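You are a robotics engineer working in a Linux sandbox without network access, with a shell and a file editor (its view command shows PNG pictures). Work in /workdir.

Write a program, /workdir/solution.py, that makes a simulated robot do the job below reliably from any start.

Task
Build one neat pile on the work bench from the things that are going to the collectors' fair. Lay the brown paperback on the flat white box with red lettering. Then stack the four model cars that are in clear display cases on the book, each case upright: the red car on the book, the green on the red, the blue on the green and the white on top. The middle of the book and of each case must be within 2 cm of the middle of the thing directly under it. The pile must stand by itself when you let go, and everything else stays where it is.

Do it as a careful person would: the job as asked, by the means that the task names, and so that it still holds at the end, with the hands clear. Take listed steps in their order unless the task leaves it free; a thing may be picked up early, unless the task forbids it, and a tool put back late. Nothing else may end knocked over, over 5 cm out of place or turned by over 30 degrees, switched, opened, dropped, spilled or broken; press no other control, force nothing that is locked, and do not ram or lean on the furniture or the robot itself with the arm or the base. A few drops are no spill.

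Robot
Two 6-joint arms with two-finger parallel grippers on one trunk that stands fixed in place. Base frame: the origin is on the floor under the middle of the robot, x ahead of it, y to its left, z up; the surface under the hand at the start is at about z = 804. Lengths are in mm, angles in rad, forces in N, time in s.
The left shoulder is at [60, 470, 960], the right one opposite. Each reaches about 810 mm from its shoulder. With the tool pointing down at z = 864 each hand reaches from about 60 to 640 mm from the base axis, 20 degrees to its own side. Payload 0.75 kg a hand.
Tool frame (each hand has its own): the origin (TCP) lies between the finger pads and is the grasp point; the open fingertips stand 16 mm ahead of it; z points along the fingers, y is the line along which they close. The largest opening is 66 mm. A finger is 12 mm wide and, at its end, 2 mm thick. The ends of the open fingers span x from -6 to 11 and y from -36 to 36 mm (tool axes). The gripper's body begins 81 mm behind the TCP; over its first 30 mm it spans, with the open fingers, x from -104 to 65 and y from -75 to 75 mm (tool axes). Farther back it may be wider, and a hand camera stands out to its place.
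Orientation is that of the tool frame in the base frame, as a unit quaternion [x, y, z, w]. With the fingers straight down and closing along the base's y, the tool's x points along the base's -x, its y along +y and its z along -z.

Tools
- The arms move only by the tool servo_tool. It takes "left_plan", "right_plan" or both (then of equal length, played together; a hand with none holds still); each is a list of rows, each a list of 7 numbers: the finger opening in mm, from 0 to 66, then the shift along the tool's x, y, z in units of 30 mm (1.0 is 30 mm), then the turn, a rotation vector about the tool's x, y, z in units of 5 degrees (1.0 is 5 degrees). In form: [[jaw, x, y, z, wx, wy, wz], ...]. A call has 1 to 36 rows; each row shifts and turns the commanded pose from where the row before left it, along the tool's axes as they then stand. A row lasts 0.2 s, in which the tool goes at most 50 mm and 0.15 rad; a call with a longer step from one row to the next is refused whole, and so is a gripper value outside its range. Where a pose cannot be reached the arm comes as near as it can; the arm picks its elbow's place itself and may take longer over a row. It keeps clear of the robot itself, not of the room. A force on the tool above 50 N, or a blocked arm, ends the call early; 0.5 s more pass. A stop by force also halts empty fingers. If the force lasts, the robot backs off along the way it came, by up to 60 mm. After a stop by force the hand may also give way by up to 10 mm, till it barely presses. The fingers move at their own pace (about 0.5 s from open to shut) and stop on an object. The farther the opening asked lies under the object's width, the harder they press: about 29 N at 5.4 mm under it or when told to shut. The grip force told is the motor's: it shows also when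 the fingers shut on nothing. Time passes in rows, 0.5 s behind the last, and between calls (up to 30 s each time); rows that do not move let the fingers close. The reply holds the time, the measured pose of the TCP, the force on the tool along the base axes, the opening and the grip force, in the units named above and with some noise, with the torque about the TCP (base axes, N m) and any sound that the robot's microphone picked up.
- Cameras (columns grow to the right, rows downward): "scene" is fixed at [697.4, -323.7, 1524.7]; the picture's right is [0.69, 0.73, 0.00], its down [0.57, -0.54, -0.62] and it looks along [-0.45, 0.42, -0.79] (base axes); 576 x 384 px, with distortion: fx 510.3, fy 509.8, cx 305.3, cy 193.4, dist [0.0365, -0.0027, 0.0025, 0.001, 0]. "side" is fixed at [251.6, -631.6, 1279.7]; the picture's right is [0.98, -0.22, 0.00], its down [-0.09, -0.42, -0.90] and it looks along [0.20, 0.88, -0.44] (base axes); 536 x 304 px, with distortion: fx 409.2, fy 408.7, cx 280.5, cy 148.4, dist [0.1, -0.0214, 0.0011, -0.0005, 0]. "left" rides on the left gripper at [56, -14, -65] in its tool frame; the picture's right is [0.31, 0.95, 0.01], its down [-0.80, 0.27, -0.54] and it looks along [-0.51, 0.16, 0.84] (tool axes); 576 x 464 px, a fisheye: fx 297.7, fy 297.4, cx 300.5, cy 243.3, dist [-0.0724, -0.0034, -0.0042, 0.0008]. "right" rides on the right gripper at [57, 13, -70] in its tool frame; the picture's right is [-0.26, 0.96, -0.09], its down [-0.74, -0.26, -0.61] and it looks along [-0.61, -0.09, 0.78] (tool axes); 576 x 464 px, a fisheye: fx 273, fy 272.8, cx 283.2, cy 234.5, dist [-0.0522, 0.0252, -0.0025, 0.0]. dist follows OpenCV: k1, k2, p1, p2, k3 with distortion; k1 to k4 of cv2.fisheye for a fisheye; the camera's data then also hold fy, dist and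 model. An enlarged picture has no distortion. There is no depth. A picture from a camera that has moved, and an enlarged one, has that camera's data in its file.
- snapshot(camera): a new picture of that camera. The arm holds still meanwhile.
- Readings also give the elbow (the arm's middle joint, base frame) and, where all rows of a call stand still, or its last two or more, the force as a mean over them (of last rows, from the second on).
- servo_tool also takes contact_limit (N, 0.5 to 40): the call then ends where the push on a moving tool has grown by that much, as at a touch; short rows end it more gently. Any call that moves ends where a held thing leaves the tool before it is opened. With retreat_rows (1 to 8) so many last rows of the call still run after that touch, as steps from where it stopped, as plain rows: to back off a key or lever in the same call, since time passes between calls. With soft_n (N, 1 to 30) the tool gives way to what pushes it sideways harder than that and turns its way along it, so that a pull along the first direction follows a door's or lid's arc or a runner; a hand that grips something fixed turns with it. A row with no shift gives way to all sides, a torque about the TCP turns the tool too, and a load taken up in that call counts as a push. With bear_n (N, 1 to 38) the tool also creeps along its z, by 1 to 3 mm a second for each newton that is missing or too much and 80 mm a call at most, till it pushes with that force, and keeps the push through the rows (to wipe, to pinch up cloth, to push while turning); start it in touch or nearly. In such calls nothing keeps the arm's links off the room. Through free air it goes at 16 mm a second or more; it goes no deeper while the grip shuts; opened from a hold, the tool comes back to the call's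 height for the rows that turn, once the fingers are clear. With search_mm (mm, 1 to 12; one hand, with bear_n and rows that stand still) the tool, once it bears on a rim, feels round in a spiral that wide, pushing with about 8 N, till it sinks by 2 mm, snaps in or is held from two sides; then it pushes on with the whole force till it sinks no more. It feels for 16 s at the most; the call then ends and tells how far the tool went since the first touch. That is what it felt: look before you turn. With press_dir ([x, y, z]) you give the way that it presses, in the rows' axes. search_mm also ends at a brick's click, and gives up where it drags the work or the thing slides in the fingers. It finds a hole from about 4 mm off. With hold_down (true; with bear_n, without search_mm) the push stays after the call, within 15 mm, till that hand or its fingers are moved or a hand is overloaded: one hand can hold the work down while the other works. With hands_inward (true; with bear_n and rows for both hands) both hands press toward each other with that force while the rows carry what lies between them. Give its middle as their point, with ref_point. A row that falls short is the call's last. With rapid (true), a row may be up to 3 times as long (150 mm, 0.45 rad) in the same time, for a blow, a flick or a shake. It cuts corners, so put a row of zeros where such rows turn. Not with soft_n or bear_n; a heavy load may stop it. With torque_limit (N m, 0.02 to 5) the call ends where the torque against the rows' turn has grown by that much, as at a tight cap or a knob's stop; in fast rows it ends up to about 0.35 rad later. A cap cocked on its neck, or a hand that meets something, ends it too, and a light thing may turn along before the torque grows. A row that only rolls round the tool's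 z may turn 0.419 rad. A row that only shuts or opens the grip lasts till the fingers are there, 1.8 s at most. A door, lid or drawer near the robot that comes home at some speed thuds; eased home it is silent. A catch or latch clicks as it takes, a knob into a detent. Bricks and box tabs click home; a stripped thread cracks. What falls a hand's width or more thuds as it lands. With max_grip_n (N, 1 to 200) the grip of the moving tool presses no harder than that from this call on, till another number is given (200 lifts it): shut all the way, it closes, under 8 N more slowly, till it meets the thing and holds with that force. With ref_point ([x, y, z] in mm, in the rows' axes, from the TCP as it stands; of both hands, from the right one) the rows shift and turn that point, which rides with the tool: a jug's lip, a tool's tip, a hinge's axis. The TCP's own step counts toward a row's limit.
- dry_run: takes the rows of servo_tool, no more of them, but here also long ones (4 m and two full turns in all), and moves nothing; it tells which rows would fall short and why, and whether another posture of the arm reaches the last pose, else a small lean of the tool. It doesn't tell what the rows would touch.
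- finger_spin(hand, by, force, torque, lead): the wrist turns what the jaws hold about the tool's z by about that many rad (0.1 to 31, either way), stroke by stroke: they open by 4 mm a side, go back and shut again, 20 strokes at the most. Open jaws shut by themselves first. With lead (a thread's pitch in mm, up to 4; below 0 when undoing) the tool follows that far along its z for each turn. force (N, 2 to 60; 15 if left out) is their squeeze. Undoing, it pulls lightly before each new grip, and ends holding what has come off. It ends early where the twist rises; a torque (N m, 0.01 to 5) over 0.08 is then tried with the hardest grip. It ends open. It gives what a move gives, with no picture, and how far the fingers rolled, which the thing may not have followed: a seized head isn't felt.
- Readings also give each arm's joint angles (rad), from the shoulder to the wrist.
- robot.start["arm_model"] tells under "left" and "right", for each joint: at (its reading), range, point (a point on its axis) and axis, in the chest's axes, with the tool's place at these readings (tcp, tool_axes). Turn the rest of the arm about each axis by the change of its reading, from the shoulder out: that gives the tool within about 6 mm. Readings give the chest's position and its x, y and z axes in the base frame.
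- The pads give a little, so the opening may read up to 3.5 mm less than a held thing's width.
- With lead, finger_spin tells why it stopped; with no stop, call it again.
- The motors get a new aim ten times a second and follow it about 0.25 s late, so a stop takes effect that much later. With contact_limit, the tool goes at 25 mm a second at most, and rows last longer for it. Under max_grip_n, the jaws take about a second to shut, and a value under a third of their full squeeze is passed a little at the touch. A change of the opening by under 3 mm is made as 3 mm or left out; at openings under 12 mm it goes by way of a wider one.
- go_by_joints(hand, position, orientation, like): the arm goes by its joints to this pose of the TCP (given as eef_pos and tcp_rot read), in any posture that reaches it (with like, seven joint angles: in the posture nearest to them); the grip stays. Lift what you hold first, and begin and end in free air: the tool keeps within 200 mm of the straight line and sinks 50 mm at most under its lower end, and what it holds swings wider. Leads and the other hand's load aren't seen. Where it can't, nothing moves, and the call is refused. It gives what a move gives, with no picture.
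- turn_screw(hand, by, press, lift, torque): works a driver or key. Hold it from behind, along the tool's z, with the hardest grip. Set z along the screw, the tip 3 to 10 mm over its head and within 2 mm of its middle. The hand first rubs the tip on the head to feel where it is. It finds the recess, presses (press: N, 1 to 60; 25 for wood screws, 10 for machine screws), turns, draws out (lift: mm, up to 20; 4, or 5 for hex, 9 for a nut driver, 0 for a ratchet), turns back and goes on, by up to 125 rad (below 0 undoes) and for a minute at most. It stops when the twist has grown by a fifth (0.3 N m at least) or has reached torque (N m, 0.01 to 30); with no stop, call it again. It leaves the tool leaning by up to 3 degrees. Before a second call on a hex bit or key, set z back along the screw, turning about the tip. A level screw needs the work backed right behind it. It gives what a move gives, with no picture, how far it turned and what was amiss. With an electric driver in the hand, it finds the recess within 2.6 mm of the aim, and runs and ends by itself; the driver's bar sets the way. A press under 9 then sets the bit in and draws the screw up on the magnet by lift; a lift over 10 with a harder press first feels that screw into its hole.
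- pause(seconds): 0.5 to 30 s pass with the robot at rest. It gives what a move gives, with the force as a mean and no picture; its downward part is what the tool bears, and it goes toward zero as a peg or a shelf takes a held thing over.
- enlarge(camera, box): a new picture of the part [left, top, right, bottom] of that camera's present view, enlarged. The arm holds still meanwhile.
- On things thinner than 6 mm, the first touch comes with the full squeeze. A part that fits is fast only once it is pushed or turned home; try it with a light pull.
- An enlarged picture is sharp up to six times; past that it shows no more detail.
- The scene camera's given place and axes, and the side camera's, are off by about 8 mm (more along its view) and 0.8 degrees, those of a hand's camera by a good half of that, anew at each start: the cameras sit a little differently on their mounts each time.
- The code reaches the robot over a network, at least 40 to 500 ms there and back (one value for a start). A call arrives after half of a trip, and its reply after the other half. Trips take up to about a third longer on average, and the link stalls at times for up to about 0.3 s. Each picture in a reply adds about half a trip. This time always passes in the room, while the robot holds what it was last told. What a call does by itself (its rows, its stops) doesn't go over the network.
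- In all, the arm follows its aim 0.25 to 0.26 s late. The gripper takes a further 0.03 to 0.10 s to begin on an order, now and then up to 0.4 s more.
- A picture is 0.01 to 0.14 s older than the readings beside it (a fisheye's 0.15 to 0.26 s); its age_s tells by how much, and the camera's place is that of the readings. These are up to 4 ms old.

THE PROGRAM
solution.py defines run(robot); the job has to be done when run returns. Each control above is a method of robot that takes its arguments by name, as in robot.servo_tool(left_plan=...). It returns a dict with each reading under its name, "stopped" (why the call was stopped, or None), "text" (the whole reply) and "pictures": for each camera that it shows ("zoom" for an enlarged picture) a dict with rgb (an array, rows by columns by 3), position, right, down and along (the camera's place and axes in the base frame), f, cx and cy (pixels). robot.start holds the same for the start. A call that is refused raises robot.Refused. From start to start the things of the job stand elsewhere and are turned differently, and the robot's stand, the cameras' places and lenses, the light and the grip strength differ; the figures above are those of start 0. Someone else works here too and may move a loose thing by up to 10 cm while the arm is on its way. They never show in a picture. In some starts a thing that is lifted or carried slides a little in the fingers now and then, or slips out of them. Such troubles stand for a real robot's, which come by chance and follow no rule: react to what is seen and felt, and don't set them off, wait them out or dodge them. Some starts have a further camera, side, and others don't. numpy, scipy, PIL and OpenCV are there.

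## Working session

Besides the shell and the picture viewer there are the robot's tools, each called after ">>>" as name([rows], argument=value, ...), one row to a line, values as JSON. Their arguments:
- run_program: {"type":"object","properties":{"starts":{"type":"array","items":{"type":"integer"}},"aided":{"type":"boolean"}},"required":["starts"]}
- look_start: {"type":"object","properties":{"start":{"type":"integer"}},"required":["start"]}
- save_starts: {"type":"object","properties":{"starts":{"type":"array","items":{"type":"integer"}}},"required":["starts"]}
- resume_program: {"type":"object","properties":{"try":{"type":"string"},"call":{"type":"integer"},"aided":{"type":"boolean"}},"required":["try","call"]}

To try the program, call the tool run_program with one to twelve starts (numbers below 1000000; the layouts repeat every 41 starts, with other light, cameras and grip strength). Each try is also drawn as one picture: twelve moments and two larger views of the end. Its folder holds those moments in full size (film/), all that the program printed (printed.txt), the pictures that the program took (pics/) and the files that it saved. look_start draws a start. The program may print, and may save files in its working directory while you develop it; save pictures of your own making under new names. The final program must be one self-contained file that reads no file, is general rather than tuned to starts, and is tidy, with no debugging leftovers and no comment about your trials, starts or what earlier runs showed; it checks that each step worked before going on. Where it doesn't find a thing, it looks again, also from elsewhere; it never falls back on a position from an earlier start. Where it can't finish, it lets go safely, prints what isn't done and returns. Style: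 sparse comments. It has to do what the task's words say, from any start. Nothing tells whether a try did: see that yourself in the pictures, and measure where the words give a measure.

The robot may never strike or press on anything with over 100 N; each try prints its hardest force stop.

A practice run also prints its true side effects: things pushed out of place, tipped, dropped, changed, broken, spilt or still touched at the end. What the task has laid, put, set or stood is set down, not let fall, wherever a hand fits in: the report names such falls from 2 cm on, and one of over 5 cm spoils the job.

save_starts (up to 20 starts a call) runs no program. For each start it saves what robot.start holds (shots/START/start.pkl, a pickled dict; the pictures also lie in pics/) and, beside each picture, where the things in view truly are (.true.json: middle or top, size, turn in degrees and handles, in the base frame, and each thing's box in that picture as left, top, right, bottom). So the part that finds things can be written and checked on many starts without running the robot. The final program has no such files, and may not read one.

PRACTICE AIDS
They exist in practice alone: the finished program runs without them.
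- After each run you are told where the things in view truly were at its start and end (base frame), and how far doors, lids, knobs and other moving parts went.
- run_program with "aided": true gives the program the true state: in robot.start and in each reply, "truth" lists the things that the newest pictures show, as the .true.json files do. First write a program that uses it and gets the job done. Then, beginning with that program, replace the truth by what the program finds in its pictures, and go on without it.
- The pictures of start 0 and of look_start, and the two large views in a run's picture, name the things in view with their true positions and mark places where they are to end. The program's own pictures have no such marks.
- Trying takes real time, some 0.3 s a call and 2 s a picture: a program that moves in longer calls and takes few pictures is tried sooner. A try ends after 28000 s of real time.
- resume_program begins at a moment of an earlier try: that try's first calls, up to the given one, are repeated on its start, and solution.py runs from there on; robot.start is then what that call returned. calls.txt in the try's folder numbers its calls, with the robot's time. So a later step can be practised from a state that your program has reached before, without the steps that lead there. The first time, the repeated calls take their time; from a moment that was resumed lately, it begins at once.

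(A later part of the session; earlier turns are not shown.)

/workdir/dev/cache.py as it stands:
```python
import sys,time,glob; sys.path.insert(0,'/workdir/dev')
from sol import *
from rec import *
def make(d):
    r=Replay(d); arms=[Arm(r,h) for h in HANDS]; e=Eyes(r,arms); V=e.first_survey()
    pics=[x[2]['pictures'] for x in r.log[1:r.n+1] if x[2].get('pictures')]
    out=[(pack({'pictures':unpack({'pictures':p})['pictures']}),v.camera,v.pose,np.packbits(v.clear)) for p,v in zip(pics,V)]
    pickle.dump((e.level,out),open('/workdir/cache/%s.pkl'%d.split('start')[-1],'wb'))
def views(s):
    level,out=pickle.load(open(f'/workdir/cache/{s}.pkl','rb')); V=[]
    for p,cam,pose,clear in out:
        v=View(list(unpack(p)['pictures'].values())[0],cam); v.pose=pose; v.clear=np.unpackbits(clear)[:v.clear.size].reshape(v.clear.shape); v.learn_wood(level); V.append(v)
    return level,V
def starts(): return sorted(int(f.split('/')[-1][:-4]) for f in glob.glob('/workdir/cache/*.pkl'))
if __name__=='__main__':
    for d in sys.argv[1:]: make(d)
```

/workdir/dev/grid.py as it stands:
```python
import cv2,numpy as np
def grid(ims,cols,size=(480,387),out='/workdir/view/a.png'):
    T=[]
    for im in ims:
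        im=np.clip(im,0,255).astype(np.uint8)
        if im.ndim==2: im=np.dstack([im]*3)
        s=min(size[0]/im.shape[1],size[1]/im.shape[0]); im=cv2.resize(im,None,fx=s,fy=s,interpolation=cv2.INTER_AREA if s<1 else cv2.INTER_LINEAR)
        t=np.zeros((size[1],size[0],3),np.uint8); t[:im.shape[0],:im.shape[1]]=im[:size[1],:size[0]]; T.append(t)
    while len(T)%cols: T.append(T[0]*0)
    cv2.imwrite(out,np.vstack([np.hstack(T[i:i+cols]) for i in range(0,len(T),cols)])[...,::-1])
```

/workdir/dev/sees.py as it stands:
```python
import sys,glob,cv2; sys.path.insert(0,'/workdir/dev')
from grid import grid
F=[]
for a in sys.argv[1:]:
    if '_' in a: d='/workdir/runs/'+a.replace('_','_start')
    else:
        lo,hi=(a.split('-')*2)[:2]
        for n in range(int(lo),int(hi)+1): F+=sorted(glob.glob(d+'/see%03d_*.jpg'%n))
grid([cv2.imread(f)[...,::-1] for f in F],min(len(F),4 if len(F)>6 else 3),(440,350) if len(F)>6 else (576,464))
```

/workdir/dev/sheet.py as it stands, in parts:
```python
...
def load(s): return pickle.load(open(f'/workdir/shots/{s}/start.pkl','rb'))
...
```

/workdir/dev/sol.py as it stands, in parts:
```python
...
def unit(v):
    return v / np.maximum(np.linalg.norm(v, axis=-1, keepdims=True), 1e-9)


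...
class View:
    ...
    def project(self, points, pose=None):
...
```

>>> resume_program(try="011_start5", call=69, aided=true)

```text
start 5: the program ran to its end; ended at 130 s after 15 calls; force stops 0; side effects: book row paperback3 is still touched; picture: runs/012_start5/film.png
truly, at the start (base frame, mm): paperback middle [567.0, 146.0, 871.0], turned 173.0 degrees; document box middle [362.0, 4.0, 823.0], turned -76.0 degrees; cased model car middle [607.0, 50.0, 832.0], turned -12.0 degrees; cased model car middle [500.0, -53.0, 832.0], turned -17.0 degrees; cased model car middle [317.0, -175.0, 832.0], turned -89.0 degrees; cased model car middle [529.0, -166.0, 832.0], turned -115.0 degrees; scrap sedan middle [684.0, 635.0, 819.0], turned -107.0 degrees; paint jar cap middle [616.0, -197.0, 848.0], turned -98.0 degrees; paint jar middle [616.0, -197.0, 825.0], turned -98.0 degrees
truly, at the end (base frame, mm): paperback middle [364.0, 8.0, 849.0], turned -166.0 degrees; document box middle [362.0, 4.0, 823.0], turned -76.0 degrees; cased model car middle [607.0, 50.0, 832.0], turned -12.0 degrees; cased model car middle [500.0, -53.0, 832.0], turned -17.0 degrees; cased model car middle [317.0, -175.0, 832.0], turned -89.0 degrees; cased model car middle [529.0, -166.0, 832.0], turned -115.0 degrees; paint jar cap middle [616.0, -197.0, 848.0], turned -98.0 degrees; paint jar middle [616.0, -197.0, 825.0], turned -98.0 degrees; parts box middle [519.0, 252.0, 835.0], turned -97.0 degrees; flat rechargeable battery middle [573.0, -312.0, 815.0], turned -7.0 degrees; paint jar cap middle [635.0, -262.0, 848.0], turned -53.0 degrees; paint jar middle [635.0, -262.0, 825.0], turned -53.0 degrees; paint jar cap middle [720.0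, -173.0, 848.0], turned -103.0 degrees; paint jar middle [720.0, -173.0, 825.0], turned -103.0 degrees; flat rechargeable battery middle [610.0, -353.0, 815.0], turned -6.0 degrees
truly, parts that move: front wheels turns from 0 (shut) to 360 (open) degrees: -0 at the start, -0 to -0 on the way, -0 at the end; rear wheels turns from 0 (shut) to 360 (open) degrees: -0 at the start, -0 to -0 on the way, -0 at the end; rear wheels turns from 0 (shut) to 360 (open) degrees: -0 at the start, -0 to -0 on the way, -0 at the end; rear wheels turns from 0 (shut) to 360 (open) degrees: -0 at the start, -0 to -0 on the way, -0 at the end
```

```bash
cd /workdir && tail -8 runs/012_start5/log.txt; python dev/sees.py 012_5 6-9
```

```text
[72 120s] see#6 book share 0.90 [92, 173] moved [-0.1  1.3  0.4] [-0.2  0.4 -0.2] at [369.6  10.4 859.2]
[72 120s] tilt [11.5  3.  56.1] lower tip [319.2 -34.7 859.6] box top 838.5 w 21.5 fingergap -1.29 [([365.0, 7.0, 858.0], [828.0, 888.0]), ([362.0, 4.0, 823.0], [808.0, 838.0])]
[76 123s] see#7 book share 0.73 [123, 174] moved [-0.7 -1.5 -3.5] [ 0.4 -3.2 -0.3] at [368.9   8.9 855.7]
[76 123s] tilt [ 8.4  2.5 56.6] lower tip [318.2 -34.9 850.3] box top 838.5 w 34.8 fingergap 2.3 [([365.0, 8.0, 855.0], [831.0, 879.0]), ([362.0, 4.0, 823.0], [808.0, 838.0])]
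[80 126s] see#8 book share 0.92 [135, 174] moved [ 0.5  0.5 -2.5] [ 0.8 -3.3  0. ] at [369.4   9.4 853.2]
[80 126s] tilt [ 5.1  1.7 57. ] lower tip [317.1 -34.7 840.5] box top 838.5 w 48.7 fingergap 2.5 [([365.0, 8.0, 853.0], [834.0, 871.0]), ([362.0, 4.0, 823.0], [808.0, 838.0])]
[84 129s] see#9 book share 0.92 [136, 172] moved [-0.6 -0.2 -3.5] [ 1.  -4.5  0. ] at [368.8   9.3 849.7]
[84 129s] tilt [ 0.6  0.7 57.3] lower tip [315.6 -36.  827.2] box top 838.5 w 65.8 fingergap 2.31 [([364.0, 8.0, 849.0], [838.0, 861.0]), ([362.0, 4.0, 823.0], [808.0, 838.0])]
```

View /workdir/view/a.png

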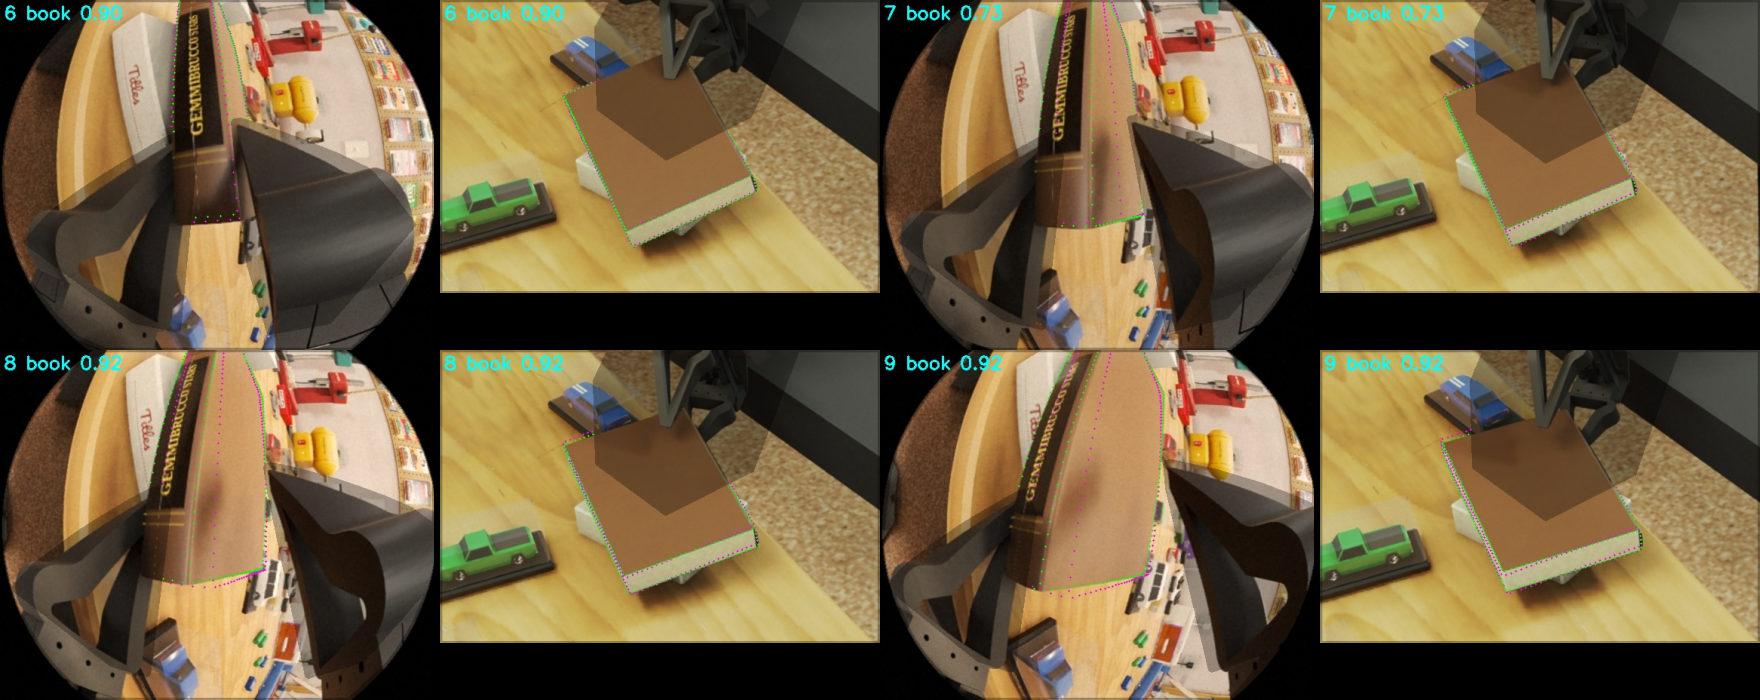

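```bash
cd /workdir && python dev/sees.py 011_33 8-9 14-16 18 20
```

```text
(no output)
```

View /workdir/view/a.png

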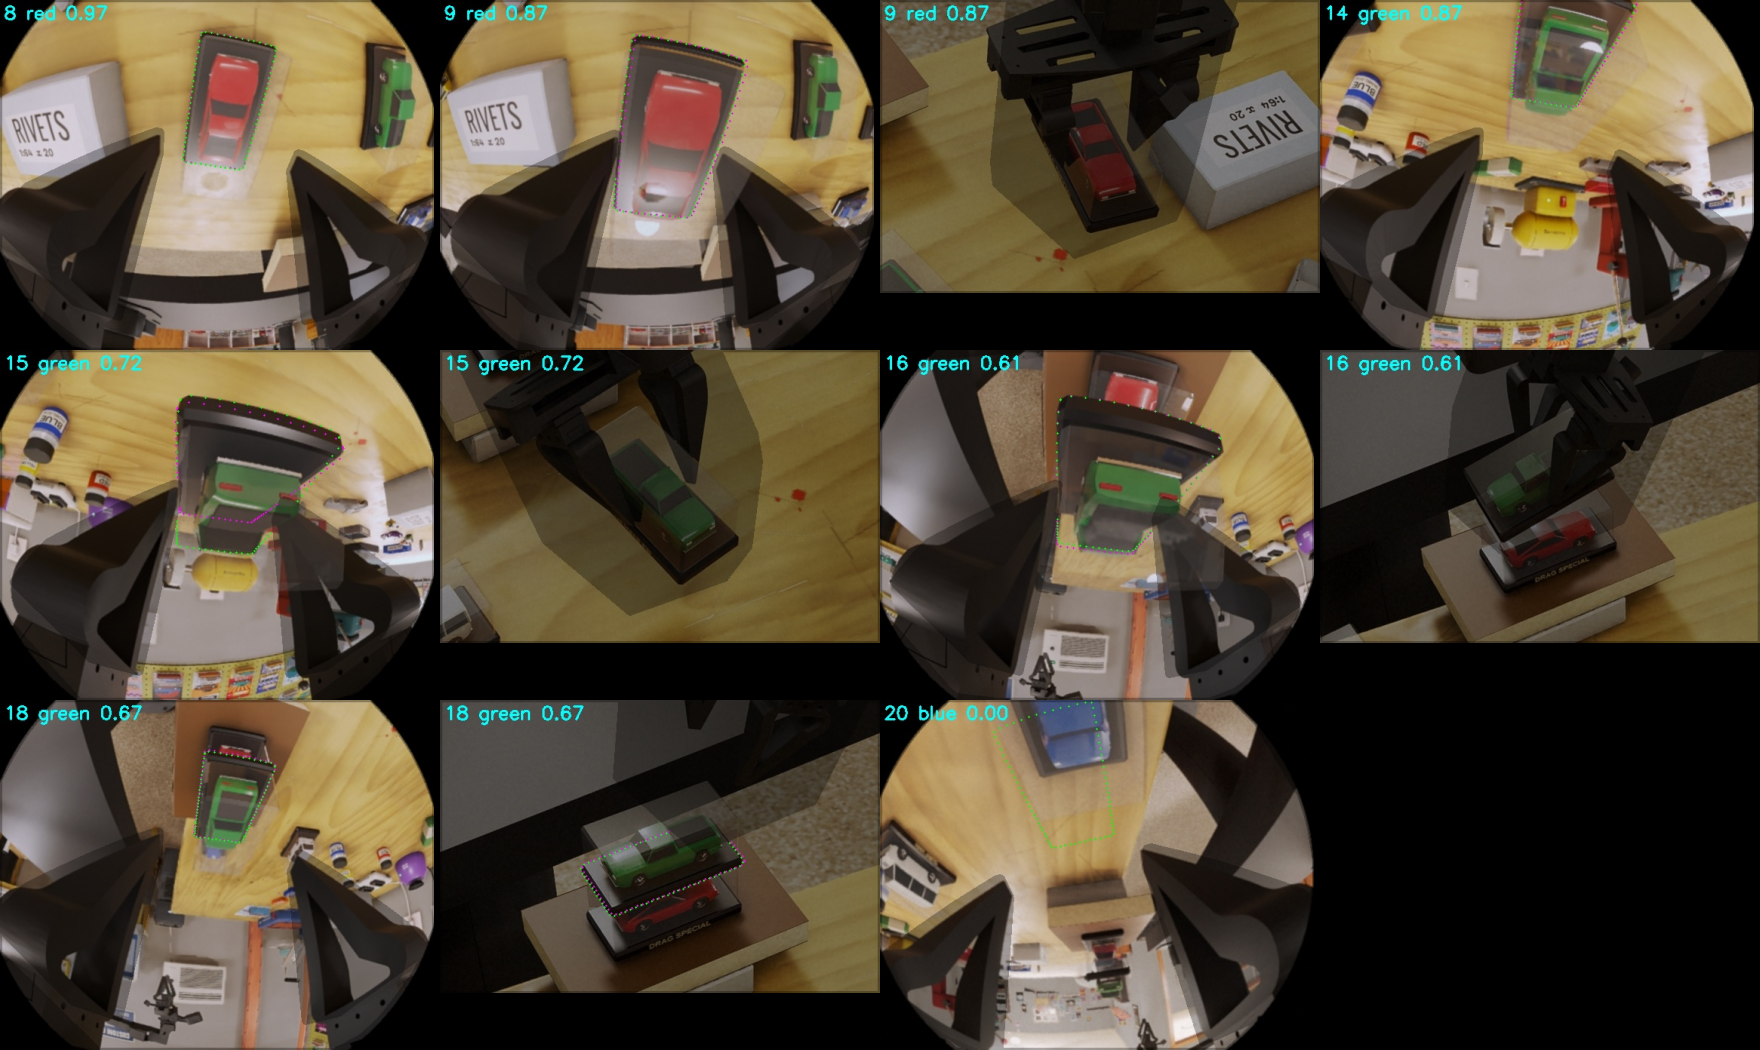

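```bash
cd /workdir && cat > dev/t_dbg.py <<'E'
import sys; sys.path.insert(0,'/workdir/dev')
from cache import *
from grid import grid
ims=[]
for s in (11,1,23):
    z,V=views(s); B,O=pickle.load(open(f'/workdir/cache/things{s}.pk','rb')); b=O[0]
    for v in sorted(V[-12:],key=lambda v:unit(v.eye-b.centre)[0])[:2]:
        P=v.project(b.corners); lo=np.maximum(P.min(0)-25,0).astype(int); hi=(P.max(0)+25).astype(int)
        c=lambda im:im[lo[1]:hi[1],lo[0]:hi[0]]
        ims+=[c(v.rgb),c(v.rgb*(1-v.wood[...,None])+v.wood[...,None]*np.array([0,200,0]))]
grid(ims,4,(400,260))
E
python dev/t_dbg.py
```

```text
(no output)
```

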